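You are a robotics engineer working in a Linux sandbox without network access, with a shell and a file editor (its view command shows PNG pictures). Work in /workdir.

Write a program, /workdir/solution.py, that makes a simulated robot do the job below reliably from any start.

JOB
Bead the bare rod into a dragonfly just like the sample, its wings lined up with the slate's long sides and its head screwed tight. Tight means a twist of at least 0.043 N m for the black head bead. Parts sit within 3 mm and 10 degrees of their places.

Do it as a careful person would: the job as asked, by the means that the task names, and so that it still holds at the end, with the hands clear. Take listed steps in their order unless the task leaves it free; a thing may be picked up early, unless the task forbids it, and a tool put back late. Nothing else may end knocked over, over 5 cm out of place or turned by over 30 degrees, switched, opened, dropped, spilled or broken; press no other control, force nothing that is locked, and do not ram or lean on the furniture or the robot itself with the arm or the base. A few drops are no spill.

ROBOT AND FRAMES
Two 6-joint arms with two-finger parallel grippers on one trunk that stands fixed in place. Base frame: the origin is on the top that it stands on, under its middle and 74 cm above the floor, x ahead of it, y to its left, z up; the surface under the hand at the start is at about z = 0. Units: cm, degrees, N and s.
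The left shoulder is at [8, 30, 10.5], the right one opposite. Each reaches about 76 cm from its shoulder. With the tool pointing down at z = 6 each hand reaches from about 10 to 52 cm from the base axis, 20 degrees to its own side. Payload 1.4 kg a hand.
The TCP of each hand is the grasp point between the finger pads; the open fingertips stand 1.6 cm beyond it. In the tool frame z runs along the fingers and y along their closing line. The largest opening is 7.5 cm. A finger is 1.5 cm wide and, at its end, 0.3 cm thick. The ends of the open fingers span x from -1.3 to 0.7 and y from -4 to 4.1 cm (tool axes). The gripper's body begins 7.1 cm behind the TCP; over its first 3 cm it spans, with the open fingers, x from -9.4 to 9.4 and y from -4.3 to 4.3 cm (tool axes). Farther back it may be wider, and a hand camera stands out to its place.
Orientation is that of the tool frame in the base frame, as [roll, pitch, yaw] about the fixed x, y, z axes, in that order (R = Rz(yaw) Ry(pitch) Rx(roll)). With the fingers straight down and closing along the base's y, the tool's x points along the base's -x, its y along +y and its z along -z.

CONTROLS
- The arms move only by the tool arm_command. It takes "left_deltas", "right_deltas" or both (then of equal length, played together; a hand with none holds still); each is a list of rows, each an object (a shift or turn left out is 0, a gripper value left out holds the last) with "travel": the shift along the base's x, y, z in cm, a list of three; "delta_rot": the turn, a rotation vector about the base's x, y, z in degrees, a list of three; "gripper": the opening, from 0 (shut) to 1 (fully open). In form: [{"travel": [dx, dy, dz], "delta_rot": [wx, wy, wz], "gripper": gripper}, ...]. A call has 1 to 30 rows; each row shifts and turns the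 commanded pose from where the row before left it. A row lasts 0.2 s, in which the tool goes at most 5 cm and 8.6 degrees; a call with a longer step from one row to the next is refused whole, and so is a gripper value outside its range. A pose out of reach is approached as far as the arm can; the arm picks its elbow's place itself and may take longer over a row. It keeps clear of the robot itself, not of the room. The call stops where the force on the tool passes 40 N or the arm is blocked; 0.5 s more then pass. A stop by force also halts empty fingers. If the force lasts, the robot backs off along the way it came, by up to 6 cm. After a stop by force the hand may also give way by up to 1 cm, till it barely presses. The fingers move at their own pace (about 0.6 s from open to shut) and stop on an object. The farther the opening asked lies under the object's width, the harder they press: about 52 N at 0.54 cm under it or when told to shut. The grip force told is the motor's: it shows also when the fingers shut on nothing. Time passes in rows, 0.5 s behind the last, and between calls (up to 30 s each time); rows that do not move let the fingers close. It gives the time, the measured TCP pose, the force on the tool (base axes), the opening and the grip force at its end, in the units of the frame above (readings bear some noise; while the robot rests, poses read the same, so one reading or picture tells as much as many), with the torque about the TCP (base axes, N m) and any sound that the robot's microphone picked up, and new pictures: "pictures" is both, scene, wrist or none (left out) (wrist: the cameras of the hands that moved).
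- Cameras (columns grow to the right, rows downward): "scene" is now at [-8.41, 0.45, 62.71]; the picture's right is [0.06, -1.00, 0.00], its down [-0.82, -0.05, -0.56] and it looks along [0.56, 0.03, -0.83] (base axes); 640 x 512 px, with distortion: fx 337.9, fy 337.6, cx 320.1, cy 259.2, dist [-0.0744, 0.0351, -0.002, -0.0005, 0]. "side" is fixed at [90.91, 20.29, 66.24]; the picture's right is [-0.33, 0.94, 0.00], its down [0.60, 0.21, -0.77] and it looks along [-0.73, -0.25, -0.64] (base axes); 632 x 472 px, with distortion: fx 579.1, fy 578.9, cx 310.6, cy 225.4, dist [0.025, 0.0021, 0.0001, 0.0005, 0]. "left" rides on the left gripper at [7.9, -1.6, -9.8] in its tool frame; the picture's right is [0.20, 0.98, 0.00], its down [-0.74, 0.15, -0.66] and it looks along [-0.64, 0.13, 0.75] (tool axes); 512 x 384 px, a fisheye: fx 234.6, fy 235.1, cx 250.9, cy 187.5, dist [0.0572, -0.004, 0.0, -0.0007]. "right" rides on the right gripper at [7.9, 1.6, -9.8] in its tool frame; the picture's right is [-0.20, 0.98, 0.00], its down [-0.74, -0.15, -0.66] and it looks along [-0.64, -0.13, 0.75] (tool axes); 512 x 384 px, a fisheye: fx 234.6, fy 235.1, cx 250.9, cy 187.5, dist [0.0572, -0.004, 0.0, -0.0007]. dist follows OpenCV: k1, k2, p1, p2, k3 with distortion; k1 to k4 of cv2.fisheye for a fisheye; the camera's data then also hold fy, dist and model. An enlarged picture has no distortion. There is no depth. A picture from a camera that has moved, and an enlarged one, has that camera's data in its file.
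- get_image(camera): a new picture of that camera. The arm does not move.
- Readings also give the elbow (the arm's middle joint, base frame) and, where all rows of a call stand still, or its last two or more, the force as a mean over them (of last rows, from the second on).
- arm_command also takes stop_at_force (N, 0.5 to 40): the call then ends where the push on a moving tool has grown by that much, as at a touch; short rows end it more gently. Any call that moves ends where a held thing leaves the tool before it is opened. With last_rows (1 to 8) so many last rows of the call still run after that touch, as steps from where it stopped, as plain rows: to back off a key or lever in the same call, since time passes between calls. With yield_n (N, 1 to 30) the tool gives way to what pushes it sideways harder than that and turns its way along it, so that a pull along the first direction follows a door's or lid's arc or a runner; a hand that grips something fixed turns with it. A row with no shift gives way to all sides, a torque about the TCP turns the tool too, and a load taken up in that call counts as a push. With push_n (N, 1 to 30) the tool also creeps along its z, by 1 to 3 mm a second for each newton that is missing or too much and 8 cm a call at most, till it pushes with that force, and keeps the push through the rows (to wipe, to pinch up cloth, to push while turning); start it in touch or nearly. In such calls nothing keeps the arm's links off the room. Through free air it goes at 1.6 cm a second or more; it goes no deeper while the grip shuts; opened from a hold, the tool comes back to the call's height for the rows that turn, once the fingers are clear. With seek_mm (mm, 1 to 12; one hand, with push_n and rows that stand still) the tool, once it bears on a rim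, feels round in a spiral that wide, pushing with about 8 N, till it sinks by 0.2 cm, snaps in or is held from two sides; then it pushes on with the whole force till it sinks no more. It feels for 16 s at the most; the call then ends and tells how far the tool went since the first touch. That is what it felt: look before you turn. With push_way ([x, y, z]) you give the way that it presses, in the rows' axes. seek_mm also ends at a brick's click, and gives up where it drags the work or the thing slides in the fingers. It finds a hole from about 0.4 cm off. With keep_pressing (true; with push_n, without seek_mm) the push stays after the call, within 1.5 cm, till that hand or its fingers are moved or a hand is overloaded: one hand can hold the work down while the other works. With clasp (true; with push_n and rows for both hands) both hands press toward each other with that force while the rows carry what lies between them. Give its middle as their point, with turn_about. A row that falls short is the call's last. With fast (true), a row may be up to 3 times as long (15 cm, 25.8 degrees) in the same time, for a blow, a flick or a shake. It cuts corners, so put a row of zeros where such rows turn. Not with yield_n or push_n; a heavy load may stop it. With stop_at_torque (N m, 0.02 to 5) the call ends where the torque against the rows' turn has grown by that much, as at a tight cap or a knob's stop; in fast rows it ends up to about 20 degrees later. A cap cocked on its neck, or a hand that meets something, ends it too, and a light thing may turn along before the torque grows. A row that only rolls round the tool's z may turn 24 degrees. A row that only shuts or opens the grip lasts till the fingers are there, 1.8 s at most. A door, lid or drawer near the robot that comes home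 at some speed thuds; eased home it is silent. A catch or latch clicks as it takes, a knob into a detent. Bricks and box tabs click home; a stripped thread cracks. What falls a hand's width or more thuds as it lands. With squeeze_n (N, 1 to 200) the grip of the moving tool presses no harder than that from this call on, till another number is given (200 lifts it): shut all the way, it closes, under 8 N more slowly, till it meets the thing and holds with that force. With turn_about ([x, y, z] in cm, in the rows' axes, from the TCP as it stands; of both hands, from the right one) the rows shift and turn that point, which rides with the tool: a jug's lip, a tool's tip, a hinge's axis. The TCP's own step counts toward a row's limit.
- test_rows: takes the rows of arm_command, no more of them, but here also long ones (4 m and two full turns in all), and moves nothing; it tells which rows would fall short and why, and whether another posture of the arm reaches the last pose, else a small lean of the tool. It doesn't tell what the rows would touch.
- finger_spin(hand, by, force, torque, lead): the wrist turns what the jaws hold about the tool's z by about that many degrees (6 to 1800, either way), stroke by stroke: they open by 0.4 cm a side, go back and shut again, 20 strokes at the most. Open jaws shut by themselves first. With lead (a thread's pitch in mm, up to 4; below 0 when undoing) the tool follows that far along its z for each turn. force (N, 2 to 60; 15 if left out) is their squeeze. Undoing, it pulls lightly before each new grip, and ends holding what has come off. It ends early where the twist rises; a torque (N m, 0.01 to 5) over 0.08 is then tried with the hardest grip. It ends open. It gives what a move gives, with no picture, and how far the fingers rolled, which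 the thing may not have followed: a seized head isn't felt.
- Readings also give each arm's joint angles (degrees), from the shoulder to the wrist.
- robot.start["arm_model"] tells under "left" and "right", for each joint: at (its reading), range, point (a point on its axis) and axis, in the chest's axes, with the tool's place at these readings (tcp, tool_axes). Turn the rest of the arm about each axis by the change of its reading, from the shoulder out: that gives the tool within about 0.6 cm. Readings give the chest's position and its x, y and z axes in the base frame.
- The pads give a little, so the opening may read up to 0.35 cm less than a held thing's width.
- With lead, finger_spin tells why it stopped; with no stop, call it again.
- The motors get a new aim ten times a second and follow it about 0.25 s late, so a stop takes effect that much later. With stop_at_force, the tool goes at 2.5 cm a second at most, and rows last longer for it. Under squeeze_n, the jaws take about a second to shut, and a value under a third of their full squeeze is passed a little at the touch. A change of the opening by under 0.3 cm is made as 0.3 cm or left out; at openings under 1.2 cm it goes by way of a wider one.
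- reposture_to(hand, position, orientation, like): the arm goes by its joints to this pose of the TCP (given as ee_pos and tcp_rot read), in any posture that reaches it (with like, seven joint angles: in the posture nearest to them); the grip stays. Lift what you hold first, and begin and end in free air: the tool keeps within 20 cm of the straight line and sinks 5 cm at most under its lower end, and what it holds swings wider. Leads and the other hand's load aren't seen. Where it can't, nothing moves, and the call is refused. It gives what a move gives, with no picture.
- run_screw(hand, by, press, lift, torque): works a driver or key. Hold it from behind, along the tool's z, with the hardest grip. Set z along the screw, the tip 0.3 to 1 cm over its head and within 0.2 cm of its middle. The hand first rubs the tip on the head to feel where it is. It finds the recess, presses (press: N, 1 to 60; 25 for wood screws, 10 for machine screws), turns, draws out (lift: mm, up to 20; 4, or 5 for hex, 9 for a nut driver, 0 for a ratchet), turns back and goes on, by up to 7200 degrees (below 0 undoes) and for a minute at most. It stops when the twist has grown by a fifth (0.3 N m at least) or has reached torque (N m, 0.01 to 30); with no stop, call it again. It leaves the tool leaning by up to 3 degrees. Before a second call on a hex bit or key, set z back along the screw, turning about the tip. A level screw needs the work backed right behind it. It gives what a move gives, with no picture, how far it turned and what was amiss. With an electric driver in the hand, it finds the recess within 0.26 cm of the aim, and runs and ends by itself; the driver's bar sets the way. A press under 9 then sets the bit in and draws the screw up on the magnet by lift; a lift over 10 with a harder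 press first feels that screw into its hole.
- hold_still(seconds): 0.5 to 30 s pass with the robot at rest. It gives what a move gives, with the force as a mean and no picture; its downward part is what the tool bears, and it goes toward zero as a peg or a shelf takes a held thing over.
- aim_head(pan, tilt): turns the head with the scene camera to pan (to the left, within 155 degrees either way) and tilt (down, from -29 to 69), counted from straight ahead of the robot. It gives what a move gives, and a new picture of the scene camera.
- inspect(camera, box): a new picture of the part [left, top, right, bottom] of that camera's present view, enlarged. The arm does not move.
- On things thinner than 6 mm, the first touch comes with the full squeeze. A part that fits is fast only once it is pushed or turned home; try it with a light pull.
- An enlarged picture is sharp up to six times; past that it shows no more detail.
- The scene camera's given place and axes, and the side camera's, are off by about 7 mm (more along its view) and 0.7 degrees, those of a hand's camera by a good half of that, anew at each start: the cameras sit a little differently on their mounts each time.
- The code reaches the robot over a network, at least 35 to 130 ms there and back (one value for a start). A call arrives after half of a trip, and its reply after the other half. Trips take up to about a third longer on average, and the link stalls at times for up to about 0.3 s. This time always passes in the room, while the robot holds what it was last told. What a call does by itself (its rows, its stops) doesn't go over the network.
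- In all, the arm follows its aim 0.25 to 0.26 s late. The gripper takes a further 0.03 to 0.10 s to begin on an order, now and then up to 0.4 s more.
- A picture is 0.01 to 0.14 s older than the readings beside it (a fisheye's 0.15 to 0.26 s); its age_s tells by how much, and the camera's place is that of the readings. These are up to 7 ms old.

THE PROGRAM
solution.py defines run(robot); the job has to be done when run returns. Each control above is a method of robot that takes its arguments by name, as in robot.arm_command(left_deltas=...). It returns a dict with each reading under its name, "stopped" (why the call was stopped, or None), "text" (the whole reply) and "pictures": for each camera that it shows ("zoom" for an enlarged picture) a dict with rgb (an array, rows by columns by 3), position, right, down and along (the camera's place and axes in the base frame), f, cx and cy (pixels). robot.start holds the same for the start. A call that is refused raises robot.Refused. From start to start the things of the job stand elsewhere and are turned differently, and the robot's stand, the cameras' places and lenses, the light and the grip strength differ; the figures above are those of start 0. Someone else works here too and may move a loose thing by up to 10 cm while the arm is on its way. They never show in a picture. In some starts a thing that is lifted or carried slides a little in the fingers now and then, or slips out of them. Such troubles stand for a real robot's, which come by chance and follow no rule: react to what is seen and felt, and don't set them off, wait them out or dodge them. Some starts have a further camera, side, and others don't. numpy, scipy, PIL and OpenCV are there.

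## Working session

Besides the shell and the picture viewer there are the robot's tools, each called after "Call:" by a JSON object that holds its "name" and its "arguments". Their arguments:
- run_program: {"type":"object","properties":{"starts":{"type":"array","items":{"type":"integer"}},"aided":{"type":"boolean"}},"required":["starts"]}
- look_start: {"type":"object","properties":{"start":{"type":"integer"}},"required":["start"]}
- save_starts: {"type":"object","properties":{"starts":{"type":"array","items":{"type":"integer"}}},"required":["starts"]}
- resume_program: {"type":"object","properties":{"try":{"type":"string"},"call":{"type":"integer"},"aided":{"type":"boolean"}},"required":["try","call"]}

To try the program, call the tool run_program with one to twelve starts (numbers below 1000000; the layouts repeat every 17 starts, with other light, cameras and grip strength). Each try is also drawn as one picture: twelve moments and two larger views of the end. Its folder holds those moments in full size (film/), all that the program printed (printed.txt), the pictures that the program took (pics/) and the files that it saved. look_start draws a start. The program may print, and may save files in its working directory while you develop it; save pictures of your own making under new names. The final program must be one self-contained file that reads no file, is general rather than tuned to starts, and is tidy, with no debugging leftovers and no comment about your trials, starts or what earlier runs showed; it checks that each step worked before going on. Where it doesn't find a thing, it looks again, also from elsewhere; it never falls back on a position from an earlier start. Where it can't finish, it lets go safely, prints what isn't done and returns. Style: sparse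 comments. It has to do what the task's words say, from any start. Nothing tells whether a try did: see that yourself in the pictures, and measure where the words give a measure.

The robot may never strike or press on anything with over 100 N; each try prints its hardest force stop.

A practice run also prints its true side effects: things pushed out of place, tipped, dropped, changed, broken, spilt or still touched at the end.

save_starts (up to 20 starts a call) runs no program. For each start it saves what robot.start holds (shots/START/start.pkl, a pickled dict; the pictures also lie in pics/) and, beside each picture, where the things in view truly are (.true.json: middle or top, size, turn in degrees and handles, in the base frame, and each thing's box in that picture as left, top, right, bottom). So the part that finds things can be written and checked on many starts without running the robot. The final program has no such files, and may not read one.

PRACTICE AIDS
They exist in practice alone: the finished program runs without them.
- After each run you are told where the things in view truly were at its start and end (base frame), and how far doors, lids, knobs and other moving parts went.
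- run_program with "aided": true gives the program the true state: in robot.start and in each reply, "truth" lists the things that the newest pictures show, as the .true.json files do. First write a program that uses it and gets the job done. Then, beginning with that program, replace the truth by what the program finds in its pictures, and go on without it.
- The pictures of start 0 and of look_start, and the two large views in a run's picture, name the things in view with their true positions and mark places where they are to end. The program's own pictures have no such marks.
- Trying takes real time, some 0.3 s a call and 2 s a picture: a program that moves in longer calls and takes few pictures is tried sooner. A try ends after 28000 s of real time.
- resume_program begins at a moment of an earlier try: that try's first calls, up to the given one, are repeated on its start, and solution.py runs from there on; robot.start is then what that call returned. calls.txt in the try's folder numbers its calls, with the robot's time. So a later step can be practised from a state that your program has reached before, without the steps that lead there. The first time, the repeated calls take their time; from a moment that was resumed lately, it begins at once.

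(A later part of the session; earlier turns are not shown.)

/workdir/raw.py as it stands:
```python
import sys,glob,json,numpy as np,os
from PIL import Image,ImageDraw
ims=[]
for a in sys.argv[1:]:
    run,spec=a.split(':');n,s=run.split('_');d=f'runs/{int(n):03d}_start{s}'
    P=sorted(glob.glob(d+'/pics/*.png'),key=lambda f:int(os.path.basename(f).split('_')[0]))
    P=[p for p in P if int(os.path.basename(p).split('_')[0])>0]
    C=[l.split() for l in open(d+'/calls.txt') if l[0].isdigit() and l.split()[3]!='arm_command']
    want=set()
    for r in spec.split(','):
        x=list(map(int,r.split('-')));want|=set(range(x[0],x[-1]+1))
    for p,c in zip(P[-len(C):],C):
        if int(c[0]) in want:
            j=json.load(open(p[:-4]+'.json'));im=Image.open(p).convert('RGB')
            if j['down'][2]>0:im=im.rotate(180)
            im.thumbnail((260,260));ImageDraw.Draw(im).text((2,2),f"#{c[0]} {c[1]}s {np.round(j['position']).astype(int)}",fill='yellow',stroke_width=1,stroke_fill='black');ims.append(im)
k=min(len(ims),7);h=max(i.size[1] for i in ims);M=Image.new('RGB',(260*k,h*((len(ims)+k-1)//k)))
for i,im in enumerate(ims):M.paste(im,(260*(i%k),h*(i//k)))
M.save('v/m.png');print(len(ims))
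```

```bash
cd /workdir && cat src/d_survey.py; cat fake.py; ls runs/035_start124/pics | head -50 | tr '\n' ' '
```

```text
# ---------------------------------------------------------------- the table as the head camera sees it


def mosaic(robot, lens, half_width, f=1550):
    """One sharp picture of the table, pieced together from enlarged ones."""
    local = lens.pose.into([[x, y, 0] for x in (1, 84) for y in (-half_width, half_width)] + [[64, 0, 21]])
    flat = local[:, :2] / local[:, 2:] * f
    low, size = flat.min(0), np.ptp(flat, axis=0).astype(int)
    canvas = np.zeros((size[1], size[0], 3), np.float32)
    columns, rows = np.ceil(size / (0.92 * lens.size)).astype(int)
    for cell in np.ndindex(columns, rows):
        middle = low + (np.array(cell) + 0.5) * size / [columns, rows]
        tile = enlarge(robot, 'scene', lens, lens.pose.out([*middle, f]), lens.size * lens.f / f)
        scale = f / tile.f
        cv2.warpAffine(tile.rgb * 255, np.c_[np.diag(scale), -low - scale * tile.centre], tuple(size), canvas,
                       borderMode=cv2.BORDER_TRANSPARENT)
    return View({'rgb': canvas, 'f': f, 'cx': -low[0], 'cy': -low[1]}, lens.pose)


@dataclass(eq=False)
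class Part:
    shape: Shape
    pose: Pose  # z runs through the hole, x along the wings
    score: float = 1.0
    surveyed: bool = True  # its place is from the head camera


def rectangles(view, z, size):
    """Level poses of the patches of that size, at height z, that are cooler in colour than what lies around."""
    step, corner = 0.2, np.array([-4, -46, z])
    grid = corner + np.dstack(np.meshgrid(*[np.arange(0, 92, step)] * 2, 0))
    plan = sample(cv2.blur(view.likeness(FELT), (5, 5)), view.pixels(grid))
    plan = cv2.morphologyEx(plan, cv2.MORPH_CLOSE, np.ones((5, 5)))
    plan = cv2.morphologyEx(plan, cv2.MORPH_OPEN, cv2.getStructuringElement(cv2.MORPH_ELLIPSE, (11, 11)))
    fits, found = [], []
    for threshold in np.arange(*np.percentile(plan, [5, 100]), 0.02):
        for contour in cv2.findContours(np.uint8(plan > threshold), cv2.RETR_EXTERNAL, cv2.CHAIN_APPROX_SIMPLE)[0]:
            middle, sides, yaw = cv2.minAreaRect(contour)
            misfit = norm(np.sort(sides)[::-1] * step / size[:2] - 1)
            misfit += 0.5 * (1 - cv2.contourArea(contour) / (np.prod(sides) + 1))
            fits.append((misfit, Pose(corner + np.r_[middle, 0] * step, turn(Z * (yaw + 90 * (sides[1] > sides[0]))))))
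    for misfit, pose in sorted(fits, key=lambda fit: fit[0]):
        if misfit < 0.5 and all(norm(pose.p - other.p) > 0.9 * size[1] for other in found):
            found.append(pose)
    return found


def level(pose, z):
    return Pose(np.array([*pose.p[:2], z]), turn(Z * wrap(bearing(pose.R[:, 0]), 180)))


def find_board(view):
    """The board's pose. Since the board lies level, this also sets the camera's height and slant right."""
    for guess in rectangles(view, BOARD_SIZE[2], np.ptp(FELT.points, axis=0)):
        roughs = [refine(view, FELT, guess.shifted(guess.R @ [x, y, 0]), guess, 2, 2, slack=0.6)[0]
                  for x in (-1.2, 0, 1.2) for y in (-1.2, 0, 1.2)]
        fits = [refine(view, FELT, rough, guess, 2, 2, slack=0.2) for rough in roughs]
        board, score = max(fits, key=lambda fit: fit[1])
        if score > 0.15:
            slant = turn_between(board.R[:, 2], Z)
            board = board.turned(slant, view.pose.p)
            view.pose = view.pose.turned(slant, view.pose.p).shifted(Z * (BOARD_SIZE[2] - board.p[2]))
            return level(board, BOARD_SIZE[2])
    return None


def fit_slate(view, pose):
    for slack in (0.6, 0.6, 0.25):
        pose, score = refine(view, SLATE, pose, pose, 0.05, (1, 1, 5), slack=slack)
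        pose = level(Pose(view.on_level(view.pixels(pose.p), SLATE_TOP), pose.R), SLATE_TOP)
    return pose, score


def find_slates(view, board):
    """Poses of the tops of the bare stand and of the sample's, which bears a label."""
    found = []
    for guess in rectangles(view, SLATE_TOP - SLATE_SIZE[2] / 2, SLATE_SIZE + 0.8):
        pose, score = fit_slate(view, level(guess, SLATE_TOP))
        face = np.dstack(np.meshgrid(np.linspace(-4, 4, 17), [-3, -2.5, -2, 2, 2.5, 3], 0))
        values = sample(view.hsv[..., 2], view.pixels(pose.out(face)))
        if score > 0.25 and floor_under(board, pose.p):
            found.append((np.percentile(values, 85) / (np.percentile(values, 25) + 0.01), pose))
    return [pose for _, pose in sorted(found[:2], key=lambda f: f[0])]


def past_edges(board, point):
    """How far the point lies beyond the board's ends and beyond its sides."""
    return np.abs(board.into(point))[..., :2] - BOARD_SIZE[:2] / 2


def floor_under(board, point):
    return BOARD_SIZE[2] * (past_edges(board, point).max(-1) < 0.4)


def beside_board(board, part):
    """Where a bead on the table seems to reach into the board, shifts it clear."""
    past = past_edges(board, part.pose.p)
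    if 0.4 <= past.max() < part.shape.radius + 0.1:
        outward = board.R[:, past.argmax()] * np.sign(board.into(part.pose.p)[past.argmax()])
        part.pose = part.pose.shifted(outward * (part.shape.radius + 0.1 - past.max()))
    return part


def stacked(slate, shapes):
    """The parts as they sit on a slate's rod."""
    tops = np.cumsum([s.height for s in shapes])
    return [Part(s, slate.shifted(Z * (top - s.height / 2))) for s, top in zip(shapes, tops)]


def blobs(view, shape, free):
    """Pixels that may be the middle of such a bead."""
    scale = view.f[0] / view.pose.p[2] * 0.8
    fit = view.likeness(shape)
    if shape.colour in ('dark', 'pale'):
        value = np.log(view.hsv[..., 2] + 0.1)
        filled = cv2.morphologyEx(value, cv2.MORPH_CLOSE, np.ones((int(0.8 * scale),) * 2))
        near, far = (cv2.blur(filled, (int(k * shape.radius * scale),) * 2) for k in (1.3, 4))
        hole = cv2.blur(filled - value, (int(0.4 * scale),) * 2)
        peaks = (far - near if shape is HEAD else (near - far) * hole) * cv2.blur(fit, (int(scale),) * 2) * free
        least = 0.05 if shape is HEAD else 0.02
    else:
        mask = (fit > (0.62 if 15 < shape.colour[0] < 60 else 0.3)) * free
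        peaks, least = cv2.GaussianBlur(mask.astype(np.float32), (0, 0), 0.5 * scale), 0.1
    rows, columns = np.nonzero((peaks > least) & (peaks == cv2.dilate(peaks, np.ones((int(2.2 * scale),) * 2))))
    return np.c_[columns, rows][np.argsort(-peaks[rows, columns])]


def find_parts(view, board, fixed, shapes):
    """Loose parts in the view; the silhouettes of the fixed ones are left out."""
    free = np.zeros(view.rgb.shape[:2], np.uint8)
    ground = view.on_level(np.dstack(np.meshgrid(*[np.arange(0, n, 4) for n in view.size])), 0)
    free |= cv2.resize(np.all(np.abs(ground[..., :2] - [43, 0]) < [40, 45], axis=2).astype(np.uint8), tuple(view.size))
    for part in fixed:
        for solid in (part.shape, *part.shape.blades):
            points = part.pose.out(solid.points)
            if view.pose.into(points)[:, 2].min() > 3:
                hull = cv2.convexHull(view.pixels(points).astype(np.int32))
                cv2.fillConvexPoly(free, hull, 0)
                cv2.polylines(free, [hull], True, 0, int(0.5 * view.scale_at(part.pose.p)) + 1)
    found = []
    for shape in shapes:
        for pixel in blobs(view, shape, free)[:25 if shape is HEAD else 8]:
            rest = 1.9 if shape.blades else shape.height / 2
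            middle = view.on_level(pixel, floor_under(board, view.on_level(pixel, rest + 0.8)) + rest)
            near = view.around(middle, 8 if shape.blades else 3)
            if shape.blades:
                pose, score = locate(near, shape, Pose(middle, np.eye(3)), 0.5, 0.3, 2)
                pose, blades = wing_direction(near, shape, pose)
                score = 0.5 * score + 0.3 * hole_contrast(near, shape, pose) + blades
            elif shape is HEAD and near.around(middle, 1.2).likeness(SHAPES['gold']).max() < 0.35:
                continue
            else:
                pose, score = identify(near, shape, Pose(middle, np.eye(3)), 0.6, 0.2, 2)
            found.append(beside_board(board, Part(shape, at_rest(pose), score)))
    return distinct(found)


def distinct(parts):
    kept = []
    for part in sorted(parts, key=lambda p: -p.score):
        single = part.shape is HEAD or part.shape.blades
        known = any(norm(part.pose.p - k.pose.p) < 1.2 or (single and k.shape is part.shape) for k in kept)
        if part.score > 0.3 and not known:
            kept.append(part)
    return kept


def find_pegs(view, board, parts):
    """The empty pins and posts that stand on the felt."""
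    step, half = 0.1, FELT.points.max(0) - 1
    grid = board.out(np.dstack(np.meshgrid(*(np.arange(-h, h, step) for h in half[:2]), 0.3)))
    plan = sample(view.likeness(FELT), view.pixels(grid))
    _, _, boxes, middles = cv2.connectedComponentsWithStats(np.uint8(plan < np.median(plan) - 0.2))
    pegs = []
    for box, middle in zip(boxes[1:], middles[1:].astype(int)):
        shape, spot = PIN if box[2:4].min() * step < 0.8 else POST, grid[middle[1], middle[0]]
        spot = view.on_level(view.pixels(spot), BOARD_SIZE[2] + shape.height / 2)
        taken = any(norm(np.cross(p.pose.p - spot, unit(spot - view.pose.p))) < p.shape.radius + 0.2 for p in parts)
        if box[4] > 3 and box[2:4].max() * step < 3.5 and not taken:
            pegs.append(Part(shape, Pose(spot, np.eye(3))))
    return pegs


def read_stack(view, slate):
    """The parts on a slate's rod from the foot up to the head, and how well the least clear of them fits."""
    length = ROD_LENGTH - THREAD_LENGTH
    head, _ = locate(view, HEAD, slate.shifted(Z * (length + HEAD.height / 2)), 1.5, 0.1, 1)
    axis = (head.p - slate.p) / (length + HEAD.height / 2)
    ring = np.array([heading(bearing(view.pose.p - slate.p) + a) for a in np.linspace(-55, 55, 11)])
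    notches, readings = round(length / 0.2), []
    for shift in np.arange(-0.3, 0.35, 0.15):
        best = {0: []}
        for notch in range(notches):
            for shape in [s for s in SHAPES.values() if s is not HEAD and notch in best]:
                heights = shift + 0.2 * notch + shape.height * np.linspace(0.15, 0.7, 5)
                pixels = view.pixels(slate.p + shape.radius * ring + heights[:, None, None] * axis)
                colour = sample(view.likeness(shape), pixels) / (0.95 if shape.colour == 'pale' else 0.4)
                stack = best[notch] + [(shape, np.minimum(colour, 1).mean())]
                top = notch + round(shape.height / 0.2)
                best[top] = max(stack, best.get(top, stack), key=stack_fit)
        readings.append(best[notches])
    stack = max(readings, key=stack_fit)
    return [shape for shape, _ in stack] + [HEAD], min(fit for _, fit in stack)


def stack_fit(stack):
    return sum(shape.height * fit - 0.05 for shape, fit in stack)
from lib import *
import dbg,pickle,lay
ORDER=[SHAPES[n] for n in 'purple blue green blue green orange gold pink teal white gold head'.split()]
def nm(t): return next(n for n in list(SHAPES)+['board','stand','sample'] if n in t['name'])
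class Rb: start=pickle.load(open('/workdir/shots/0/start.pkl','rb'))
def world(s):
    T=lay.truth(s);G={nm(t):t for t in T}
    P=lambda n,z:Pose(np.r_[G[n]['centre'][:2],z],turn(Z*G[n]['yaw']))
    b,st,sa=P('board',1),P('stand',2.8),P('sample',2.8)
    loose=[Part(SHAPES[nm(t)],Pose(np.array(t['centre'])+Z*{'pink':.55,'white':-.55}.get(nm(t),0),turn(Z*t['yaw'])@turn(X*(t['tilt'] if nm(t)=='head' else t['tilt']%180)))) for t in T if nm(t) in SHAPES]
    return b,st,sa,loose
000_left.json 000_left.png 000_right.json 000_right.png 000_scene.json 000_scene.png 000_side.json 000_side.png 001_zoom.json 001_zoom.png 002_zoom.json 002_zoom.png 003_zoom.json 003_zoom.png 004_zoom.json 004_zoom.png 008_scene.json 008_scene.png 009_zoom.json 009_zoom.png 010_zoom.json 010_zoom.png 011_zoom.json 011_zoom.png 012_zoom.json 012_zoom.png 013_zoom.json 013_zoom.png 014_zoom.json 014_zoom.png 015_zoom.json 015_zoom.png 016_zoom.json 016_zoom.png 017_zoom.json 017_zoom.png 018_zoom.json 018_zoom.png 019_zoom.json 019_zoom.png 020_zoom.json 020_zoom.png 023_zoom.json 023_zoom.png 024_zoom.json 024_zoom.png 025_zoom.json 025_zoom.png 029_zoom.json 029_zoom.png 
```

```bash
cd /workdir && rm -f v/m.png && python raw.py 35_122:295-302 35_126:64-71 35_127:100-106 35_123:31-32 35_124:20-46 35_119:30-38 35_129:425-437
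```

```text
34
```

View /workdir/v/m.png

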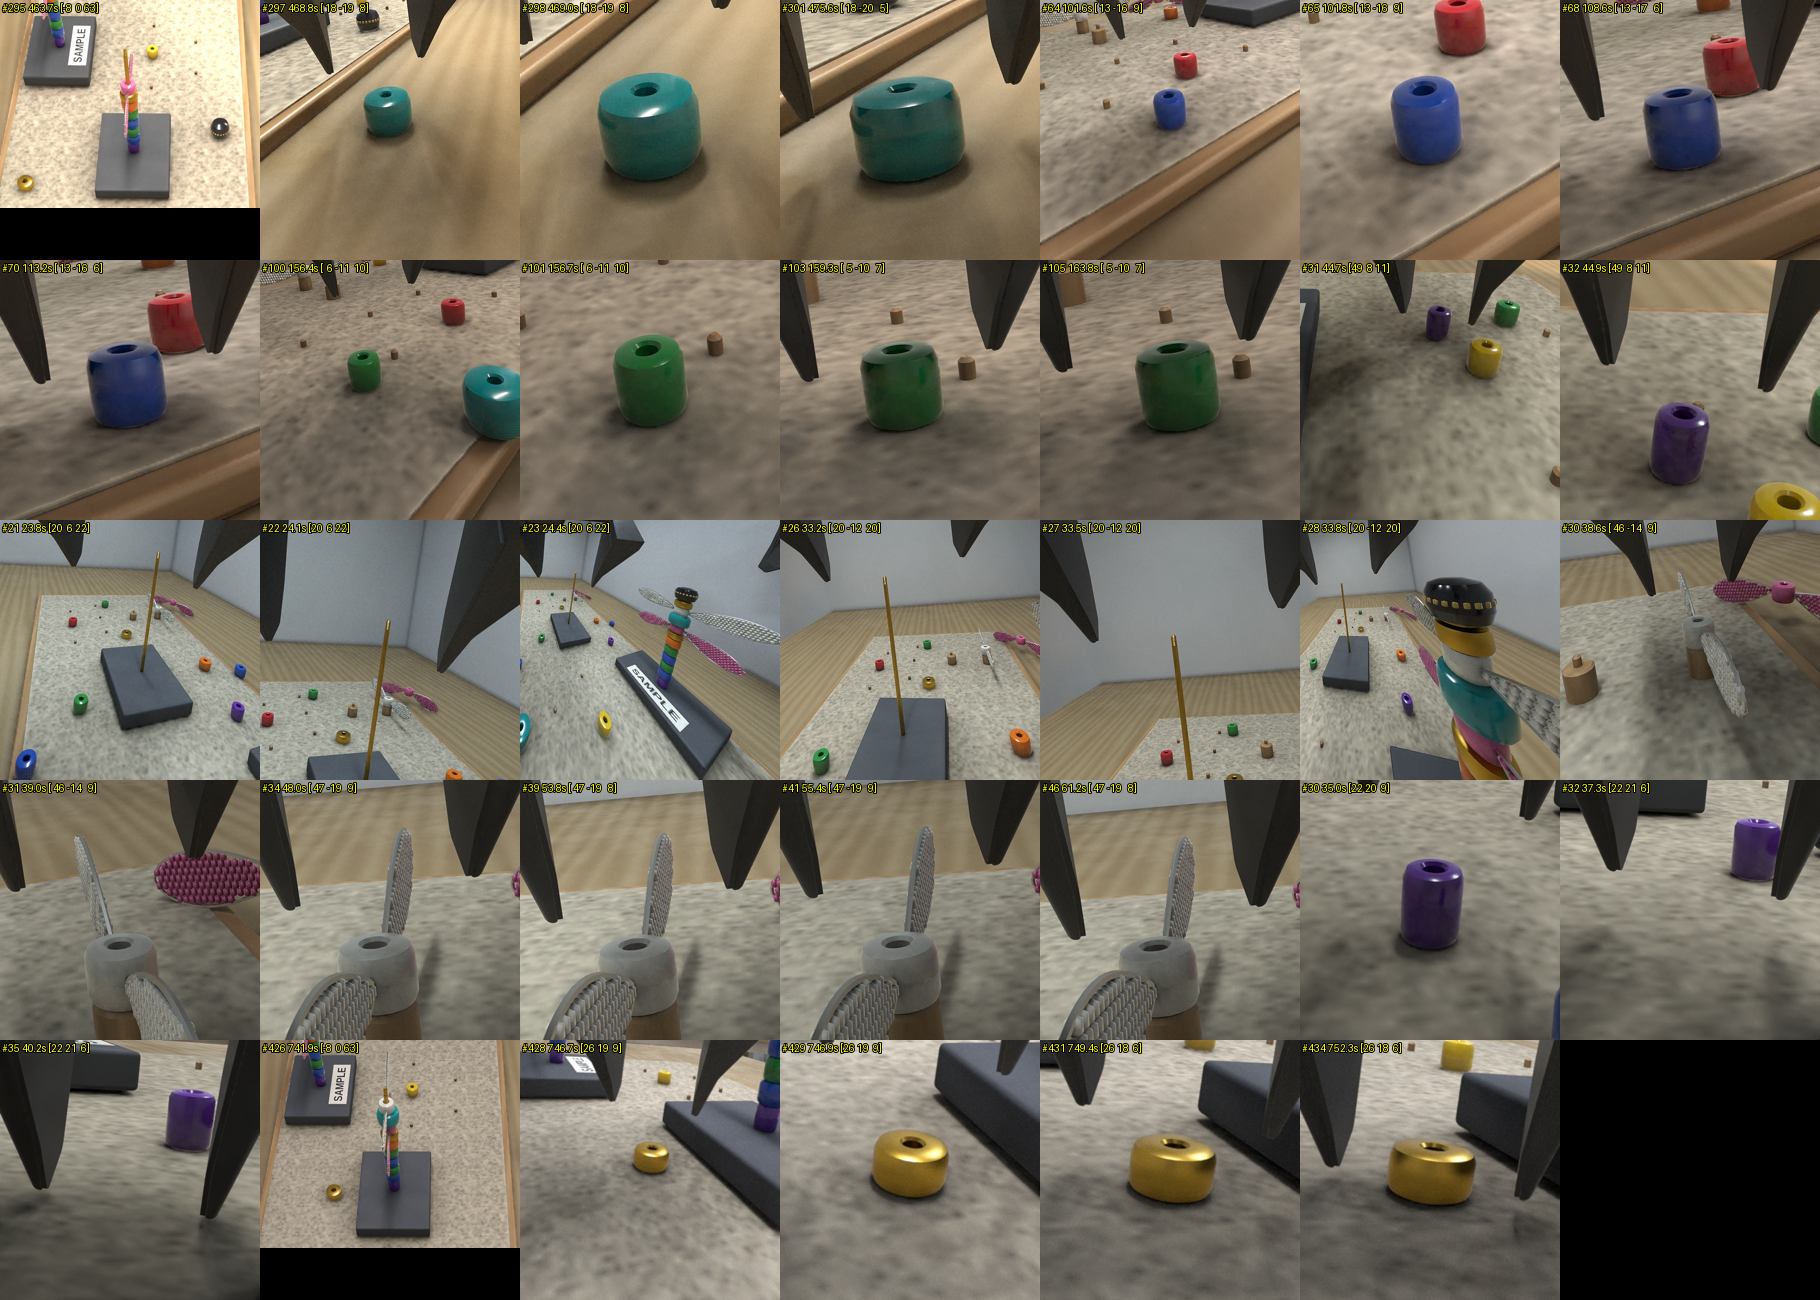

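```bash
cd /workdir && sed -n 1,330p src/b_vision.py
```

```text
# ---------------------------------------------------------------- the things, and how to see them


@dataclass(eq=False)
class Shape:
    """A convex solid about its middle. Its colour is a hue with a spread, 'dark', 'pale', 'beaded' or 'cool'."""
    name: str
    points: np.ndarray
    colour: object
    blades: tuple = ()

    def __post_init__(self):
        self.radius, self.height = self.points[:, 0].max(), np.ptp(self.points[:, 2])
        self.whole = self  # of wings, the shape whose silhouette takes in the blades as well as the hub


def lathe(profile):
    radii, heights = np.array(profile).T
    rings = np.exp(2j * np.pi * np.arange(48) / 48) * radii[:, None]
    return np.c_[rings.real.ravel(), rings.imag.ravel(), np.repeat(heights, 48)]


def block(size):
    return (np.array(list(np.ndindex(2, 2, 2))) - 0.5) * size


def barrel(name, diameter, height, colour):
    r, h = diameter / 2, height / 2
    half = [(0.975 * r, 0.45 * h), (0.91 * r, 0.81 * h), (0.84 * r, 0.94 * h), (0.72 * r, h)]
    return Shape(name, lathe([(r, 0)] + half + [(a, -b) for a, b in half]), colour)


def wing_pair(name, colour, blade_colour, spans, tops, bottoms):
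    blade = np.array([(x, y, z) for edge in (tops, bottoms) for x, z in zip(spans, edge) for y in (-0.08, 0.08)])
    hub = barrel(name, 1.5, 1.2, colour)
    hub.blades = tuple(Shape('blade', blade * [side, 1, 1], colour) for side in (1, -1))
    hub.whole = Shape(name, hub.points, blade_colour, hub.blades)
    return hub


def rod_shape(length):
    """The rod's free length, below its tip."""
    return Shape('rod', lathe([(0.2, -length), (0.2, -0.18), (0.07, 0)]), (43, 11))


SHAPES = {s.name: s for s in (
    barrel('purple', 1.3, 1.6, (284, 29)), barrel('blue', 1.5, 1.4, (227, 17)), barrel('green', 1.5, 1.4, (115, 26)),
    barrel('orange', 1.7, 1.4, (23, 9)), barrel('gold', 1.8, 1.0, (44, 9)), barrel('teal', 2.2, 1.6, (171, 24)),
    barrel('red', 1.5, 1.4, (2, 9)), barrel('yellow', 1.5, 1.4, (44, 9)),
    wing_pair('pink', (341, 19), (339, 18), (0.75, 1.8, 2.6, 3.4, 4.1, 4.75, 5.2, 5.35),
              (0.12, 0.27, 0.34, 0.31, 0.15, -0.16, -0.6, -0.9),
              (-0.17, -0.85, -1.3, -1.58, -1.68, -1.6, -1.38, -1.15)),
    wing_pair('white', 'pale', 'beaded', (0.75, 1.75, 2.65, 3.6, 4.5, 5.3, 5.9, 6.35, 6.55),
              (0.13, 0.66, 1.08, 1.39, 1.57, 1.58, 1.44, 1.2, 1),
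              (-0.17, -0.32, -0.42, -0.42, -0.31, -0.07, 0.22, 0.55, 0.8)),
    Shape('head', lathe([(0.62, -1), (0.96, -0.78), (1.08, -0.3), (1.1, 0.05), (1.06, 0.4), (0.86, 0.83), (0.3, 1.02)]),
          'dark'))}
HEAD = SHAPES['head']
BELT_DOTS, BELT_RADIUS, BELT_HEIGHT = 22, 1.11, 0.05
BOARD_SIZE, SLATE_SIZE = np.array([62, 29, 1.0]), np.array([11, 8, 1.25])
SLATE_TOP, ROD_LENGTH, THREAD_LENGTH = 2.8, 15.2, 0.6
FELT = Shape('felt', block([60.4, 27.4, 0]), 'cool')
SLATE = Shape('slate', block(SLATE_SIZE) - Z * SLATE_SIZE / 2, 'cool')
BOARD = Shape('board', block(BOARD_SIZE) - Z * BOARD_SIZE / 2, None)
PIN, POST = barrel('pin', 0.4, 0.6, None), barrel('post', 1.5, 1.9, None)
PEDESTAL = Shape('pedestal', lathe([(0.7, -0.69), (0.7, 0.69)]), (29, 12))  # of a post, what shows under the wings


def axes_along(axis):
    return turn_between(Z, axis + 1e-9 * X)


class View:
    """A picture with its camera: pose.R holds the right, down and forward axes."""

    def __init__(self, picture, pose=None):
        self.rgb = np.asarray(picture['rgb'], np.float32) / 255
        self.pose = pose or camera_pose(picture)
        self.f = np.array([picture['f'], picture.get('fy', picture['f'])])
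        self.centre = np.array([picture['cx'], picture['cy']], float)
        self.model, self.dist = picture.get('model'), picture.get('dist')
        self.size = np.array(self.rgb.shape[1::-1])
        smooth = cv2.GaussianBlur(self.rgb, (0, 0), 0.9)
        self.hsv = cv2.cvtColor(smooth, cv2.COLOR_RGB2HSV)
        self.lab = cv2.cvtColor(smooth, cv2.COLOR_RGB2Lab) * np.float32([0.7, 1, 1])
        self.likenesses = {}

    def pixels(self, points):
        local = self.pose.into(points)
        flat, k = local[..., :2] / np.maximum(local[..., 2:], 1e-3), self.dist
        r = norm(flat, axis=-1, keepdims=True) + 1e-9
        if self.model == 'fisheye':
            a = np.arctan(r)
            flat = flat / r * a * np.polyval([*k[::-1], 1], a * a)
        elif self.model:
            flat = flat * np.polyval([k[4], k[1], k[0], 1], np.minimum(r * r, 2))
        return flat * self.f + self.centre

    def on_level(self, pixels, z):
        """Where the rays through pixels of an enlarged picture reach the height z."""
        flat = (np.asarray(pixels) - self.centre) / self.f
        rays = flat @ self.pose.R.T[:2] + self.pose.R[:, 2]
        return self.pose.p + rays * (z - self.pose.p[2]) / rays[..., 2:]

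    def around(self, point, reach):
        """The part of an enlarged picture within reach of a point."""
        half = reach * self.scale_at(point)
        low = np.clip(self.pixels(point) - half, 0, self.size - 8).astype(int)
        cx, cy = self.centre - low
        rgb = self.rgb[low[1]:low[1] + int(2 * half), low[0]:low[0] + int(2 * half)]
        return View({'rgb': rgb * 255, 'f': self.f[0], 'cx': cx, 'cy': cy}, self.pose)

    def scale_at(self, point):
        return self.f[0] / max(5, self.pose.into(point)[2])

    def likeness(self, shape):
        """How well each pixel fits the shape's colour, from 0 to 1."""
        if shape.colour not in self.likenesses:
            hue, saturation, value = self.hsv.transpose(2, 0, 1)
            if shape.colour == 'dark':
                fit = np.clip(1.4 - value / 0.45, 0, 1) * np.clip(1.5 - saturation * value / 0.12, 0, 1)
            elif shape.colour == 'pale':
                fit = np.clip(1.2 - saturation / 0.4, 0, 1) * np.clip(value / 0.15 - 1, 0, 1)
            elif shape.colour == 'beaded':
                disc, shade = cv2.getStructuringElement(cv2.MORPH_ELLIPSE, (11, 11)), np.log(value + 0.1)
                grain = cv2.morphologyEx(shade, cv2.MORPH_CLOSE, disc) - cv2.morphologyEx(shade, cv2.MORPH_OPEN, disc)
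                fit = np.clip(cv2.morphologyEx(grain, cv2.MORPH_CLOSE, disc) / 0.3, 0, 1)
                fit *= np.clip(2 - saturation / 0.2, 0, 1)
            elif shape.colour == 'cool':
                fit = cv2.blur(np.log((self.rgb[..., 2] + 0.05) / (self.rgb[..., 0] + 0.05)), (3, 3))
            else:
                fit = saturation * np.exp(-0.5 * np.square((wrap(hue - shape.colour[0]) / shape.colour[1]) ** 2))
                fit *= np.clip(saturation * value / 0.03 - 0.4, 0, 1)
            self.likenesses[shape.colour] = fit.astype(np.float32)
        return self.likenesses[shape.colour]


def camera_pose(picture):
    axes = np.array([picture[k] for k in ('right', 'down', 'along')]).T
    return Pose(np.array(picture['position'], float), turn(turn_of(axes)))


def sample(image, pixels):
    pixels = np.asarray(pixels, np.float32)
    return cv2.remap(image, pixels[..., 0], pixels[..., 1], cv2.INTER_LINEAR, borderMode=cv2.BORDER_REPLICATE)


def rim(view, solid, pose, count):
    """Points on a convex solid's silhouette, with their outward normals in the picture."""
    points = pose.out(solid.points)
    pixels = view.pixels(points)
    hull = cv2.convexHull(pixels.astype(np.float32), returnPoints=False)[:, 0]
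    hull = np.r_[hull, hull[0]]
    sides = np.diff(pixels[hull], axis=0)
    lengths = norm(sides, axis=1)
    if solid.name == 'rod':
        low = solid.points[hull, 2] < -0.3
        lengths = lengths * np.where(low[1:] & low[:-1], 0, np.where(low[1:] | low[:-1], 1, 1 + 1.5 * solid.height))
    ends = np.r_[0, np.cumsum(lengths + 1e-9)]
    where = np.interp((np.arange(count) + 0.5) / count * ends[-1], ends, np.arange(len(hull)))
    i, share = where.astype(int), where[:, None] % 1
    return points[hull[i]] * (1 - share) + points[hull[i + 1]] * share, unit(sides[i, ::-1] * [1, -1])


def outline(view, shape, pose, hidden=None, count=72):
    """The part of the shape's silhouette that is in sight."""
    rims = [rim(view, solid, pose, count) for solid in (shape, *shape.blades * (shape.whole is shape))]
    spots, normals = map(np.vstack, zip(*rims))
    pixels = view.pixels(spots)
    seen = np.all((pixels > 2) & (pixels < view.size - 3), axis=1)
    if len(rims) > 1:
        beyond = pixels @ normals.T - np.sum(pixels * normals, 1)
        seen &= beyond.reshape(len(spots), len(rims), count).max(2).min(1) > -0.5
    if hidden:
        seen &= ~hidden(spots - pose.p)
    return (spots[seen], normals[seen]) if seen.sum() > 12 else (spots, normals)


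def screen(view, solids, pose, origin):
    """Tells which points, given from the origin, are in line with the solids."""
    rims = [rim(view, solid, pose, 48) for solid in solids]

    def hidden(offsets):
        pixels = view.pixels(origin + offsets)
        beyond = [(pixels @ normals.T - np.sum(view.pixels(spots) * normals, 1)).max(1) for spots, normals in rims]
        return np.min(beyond, 0) < 0.08 * view.scale_at(pose.p)

    return hidden


def strength(gradient):
    return gradient / (gradient + 1.5)


def search(view, shape, guess, reach, hidden=None, depths=(1,), pitches=(0,), count=2):
    """The best few places for the shape within reach of the guess, across the line of sight."""
    shrink = min(1, 22 / view.scale_at(guess.p) * (2 if shape.name == 'rod' else 1))
    lab, colour = (cv2.resize(a, None, fx=shrink, fy=shrink, interpolation=cv2.INTER_AREA)
                   for a in (view.lab, view.likeness(shape)))
    lab = cv2.GaussianBlur(lab, (0, 0), 0.7)
    gx, gy = cv2.Sobel(lab, -1, 1, 0) / 8, cv2.Sobel(lab, -1, 0, 1) / 8
    slopes = [norm(gx * float(np.cos(a)) + gy * float(np.sin(a)), axis=2) for a in np.arange(8) * np.pi / 8]
    edges = [strength(np.maximum(slopes[k] - slopes[k - 4], 0)) for k in range(8)]
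    half = int(reach * view.scale_at(guess.p) * shrink) + 2
    grid = np.dstack(np.meshgrid(*[np.arange(-half, half + 1, dtype=np.float32)] * 2))

    def window(image, pixel):
        shift = np.float32([[1, 0, pixel[0] - half], [0, 1, pixel[1] - half]])
        return cv2.warpAffine(image, shift, grid.shape[:2], flags=cv2.INTER_LINEAR | cv2.WARP_INVERSE_MAP)

    poses = [Pose(view.pose.p + (guess.p - view.pose.p) * depth, guess.R @ turn(Y * pitch))
             for depth in depths for pitch in pitches]
    scores = []
    for pose in poses:
        spots, normals = outline(view, shape, pose, hidden, 48)
        pixels = (view.pixels(spots) + 0.5) * shrink - 0.5
        total = sum(window(edges[round(bearing(n) / 22.5) % 8], p) + window(colour, p - 2 * n)
                    - 0.7 * window(colour, p + 2 * n) for p, n in zip(pixels, normals))
        scores.append(total / len(spots) - 0.12 * (norm(grid, axis=2) / half) ** 2)
    scores, found = np.array(scores), []
    for _ in range(count):
        k, row, column = np.unravel_index(scores.argmax(), scores.shape)
        offset = grid[row, column]
        found.append(poses[k].shifted(view.pose.R[:, :2] @ offset / shrink / view.scale_at(poses[k].p)))
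        scores[:, norm(grid - offset, axis=2) < 5] = -9
    return found


def find_edges(view, shape, pixels, normals, span):
    """For each silhouette pixel: how far out the likeliest edge lies, and how clear it is."""
    steps = np.arange(-span - 3, span + 3.1, 0.5)
    line = pixels[:, None] + normals[:, None] * steps[:, None]
    side = normals[:, None, ::-1] * [1.5, -1.5]
    lab, colour = (sum(sample(a, line + k * side) for k in (-1, 0, 1)) / 3 for a in (view.lab, view.likeness(shape)))
    slope = norm(lab[:, 7:-5] - lab[:, 5:-7], axis=2)
    fall = colour[:, :-12] - colour[:, 12:]
    colourless = shape.colour in ('dark', 'pale', 'beaded')
    gate = np.clip(0.6 + 2 * fall, 0.1, 1) if colourless else np.clip(0.12 + 3 * fall, 0.02, 1)
    steps = steps[6:-6]
    best = (np.sqrt(slope) * gate * np.exp(-0.4 * (steps / span) ** 2)).argmax(1)
    rows = np.arange(len(best))
    return steps[best], strength(slope[rows, best]) * gate[rows, best] * (np.abs(steps[best]) < span)


def refine(view, shape, start, prior, depth_spread, lean_spread, hidden=None, slack=0.06):
    """Fits the silhouette to the picture's edges. Gives the pose and the share of it that they confirm."""
    sight = unit(prior.p - view.pose.p)
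    pull = np.zeros((4, 6))
    pull[0, :3], pull[1:, 3:] = sight / depth_spread, (prior.R / np.radians(lean_spread)).T
    pose, rough = start, max(2.0, round(slack * view.scale_at(start.p)))
    for span in (1.5 * rough, rough, rough, 3, 2.5, 2.5):
        spots, normals = outline(view, shape, pose, hidden)
        pixels = view.pixels(spots)
        gaps, clarity = find_edges(view, shape, pixels, normals, span)
        by_shift = np.stack([np.sum((view.pixels(spots + 0.01 * e) - pixels) * normals, 1) for e in (X, Y, Z)], 1) * 100
        J = np.hstack([by_shift, np.cross(spots - pose.p, by_shift)])
        astray = pull @ np.r_[prior.p - pose.p, np.radians(turn_of(prior.R @ pose.R.T))]
        step = np.zeros(6)
        for width in (span, span / 2, span / 3):
            weight = 0.6 * np.sqrt(clarity) / (1 + ((gaps - J @ step) / width) ** 2)
            step = np.linalg.lstsq(np.vstack([J * weight[:, None], pull]), np.r_[gaps * weight, astray], rcond=None)[0]
        pose = Pose(pose.p + step[:3], turn(np.degrees(step[3:])) @ pose.R)
    return pose, np.mean(clarity * np.exp(-((gaps - J @ step) / 1.6) ** 2))


def tint(view, shape, pose, hidden=None):
    """The mean colour likeness inside the silhouette."""
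    spots, normals = outline(view, shape, pose, hidden)
    inward = normals[:, None] * np.array([[0.2], [0.4], [0.6]]) * min(shape.radius, 0.6) * view.scale_at(pose.p)
    return float(sample(view.likeness(shape), view.pixels(spots)[:, None] - inward).mean())


def on_belt(angles, heights=0):
    ring = BELT_RADIUS * np.exp(1j * np.radians(angles))
    return np.stack(np.broadcast_arrays(ring.real, ring.imag, BELT_HEIGHT + heights), -1)


def fit_belt(view, start, prior, depth_spread, lean_spread):
    """The head's pose from its belt of gold dots, with a dot on its x axis, and the number of dots that fit."""
    pitch, pose, sight = 360 / BELT_DOTS, start, unit(start.p - view.pose.p)
    for _ in range(2):
        angles = bearing(pose.into(view.pose.p)) + np.arange(-68, 68.1, 0.5)
        heights = np.arange(-0.45, 0.45, 0.01)
        pixels = view.pixels(pose.out(on_belt(angles, heights[:, None])))
        strip = sample(view.lab[..., 2], pixels)
        peaks = cv2.GaussianBlur(strip, (0, 0), 6, sigmaY=8) - cv2.GaussianBlur(strip, (0, 0), 16, sigmaY=8)
        tops = (peaks == cv2.dilate(peaks, np.ones((181, 41)))) & (peaks > max(0.5, 0.25 * peaks.max()))
        tops[:, :18] = tops[:, -18:] = False
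        rows, columns = np.nonzero(tops)
        if len(rows) < 4:
            return start, 0
        beat = np.exp(2j * np.pi * angles[columns] / pitch - ((angles[columns] - angles.mean()) / 30) ** 2)
        phase = np.angle(beat.sum()) / 2 / np.pi * pitch
        dots = on_belt(np.round((angles[columns] - phase) / pitch) * pitch)
        base, scale = pose @ Pose(0 * Z, turn(Z * phase)), view.scale_at(pose.p)

        def moved(x):
            return Pose(base.p + x[:3], turn(x[3:]) @ base.R)

        def misfit(x):
            trial = moved(x)
            return np.r_[(view.pixels(trial.out(dots)) - pixels[rows, columns]).ravel() / scale / 0.012,
                         np.cross(trial.p - start.p, sight) / 0.04, (trial.p - prior.p) @ sight / depth_spread,
                         np.cross(trial.R[:, 2], prior.R[:, 2]) / np.radians(lean_spread)]

        fit = least_squares(misfit, np.zeros(6), loss='cauchy', f_scale=2, x_scale=[1, 1, 1, 50, 50, 50])
        pose, count = moved(fit.x), int(np.sum(norm(fit.fun[:2 * len(dots)].reshape(-1, 2), axis=1) < 3))
    return (pose, count) if count >= 4 else (start, 0)


def locate(view, shape, guess, reach, depth_spread, lean_spread, hidden=None):
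    """The shape's pose near the guess, and a score from 0 to 1."""
    span = depth_spread / norm(guess.p - view.pose.p)
    depths = 1 + 0.05 * np.arange(-round(span / 0.035), round(span / 0.035) + 1) if shape.name != 'rod' else (1,)
    pitches = np.linspace(-1.5, 1.5, 7) * np.max(lean_spread) if shape.blades and shape.whole is shape else (0,)
    fits = []
    for start in search(view, shape, guess, reach, hidden, depths, pitches):
        pose, score = refine(view, shape, start, guess, depth_spread, lean_spread, hidden)
        score *= min(1, tint(view, shape, pose, hidden) / 0.3)
        if shape is HEAD and view.scale_at(pose.p) > 40:
            pose, dots = fit_belt(view, pose, guess, depth_spread, lean_spread)
            score += 0.04 * dots
        fits.append((pose, score))
    return max(fits, key=lambda fit: fit[1])


def hole_contrast(view, shape, pose):
    """How clear the edge of the hole is, all round, in the end that faces the camera."""
    eye = unit(pose.into(view.pose.p))
    rings = pose.out(lathe([(r, np.sign(eye[2]) * shape.height / 2) for r in np.arange(0.2, 0.38, 0.025)]))
```

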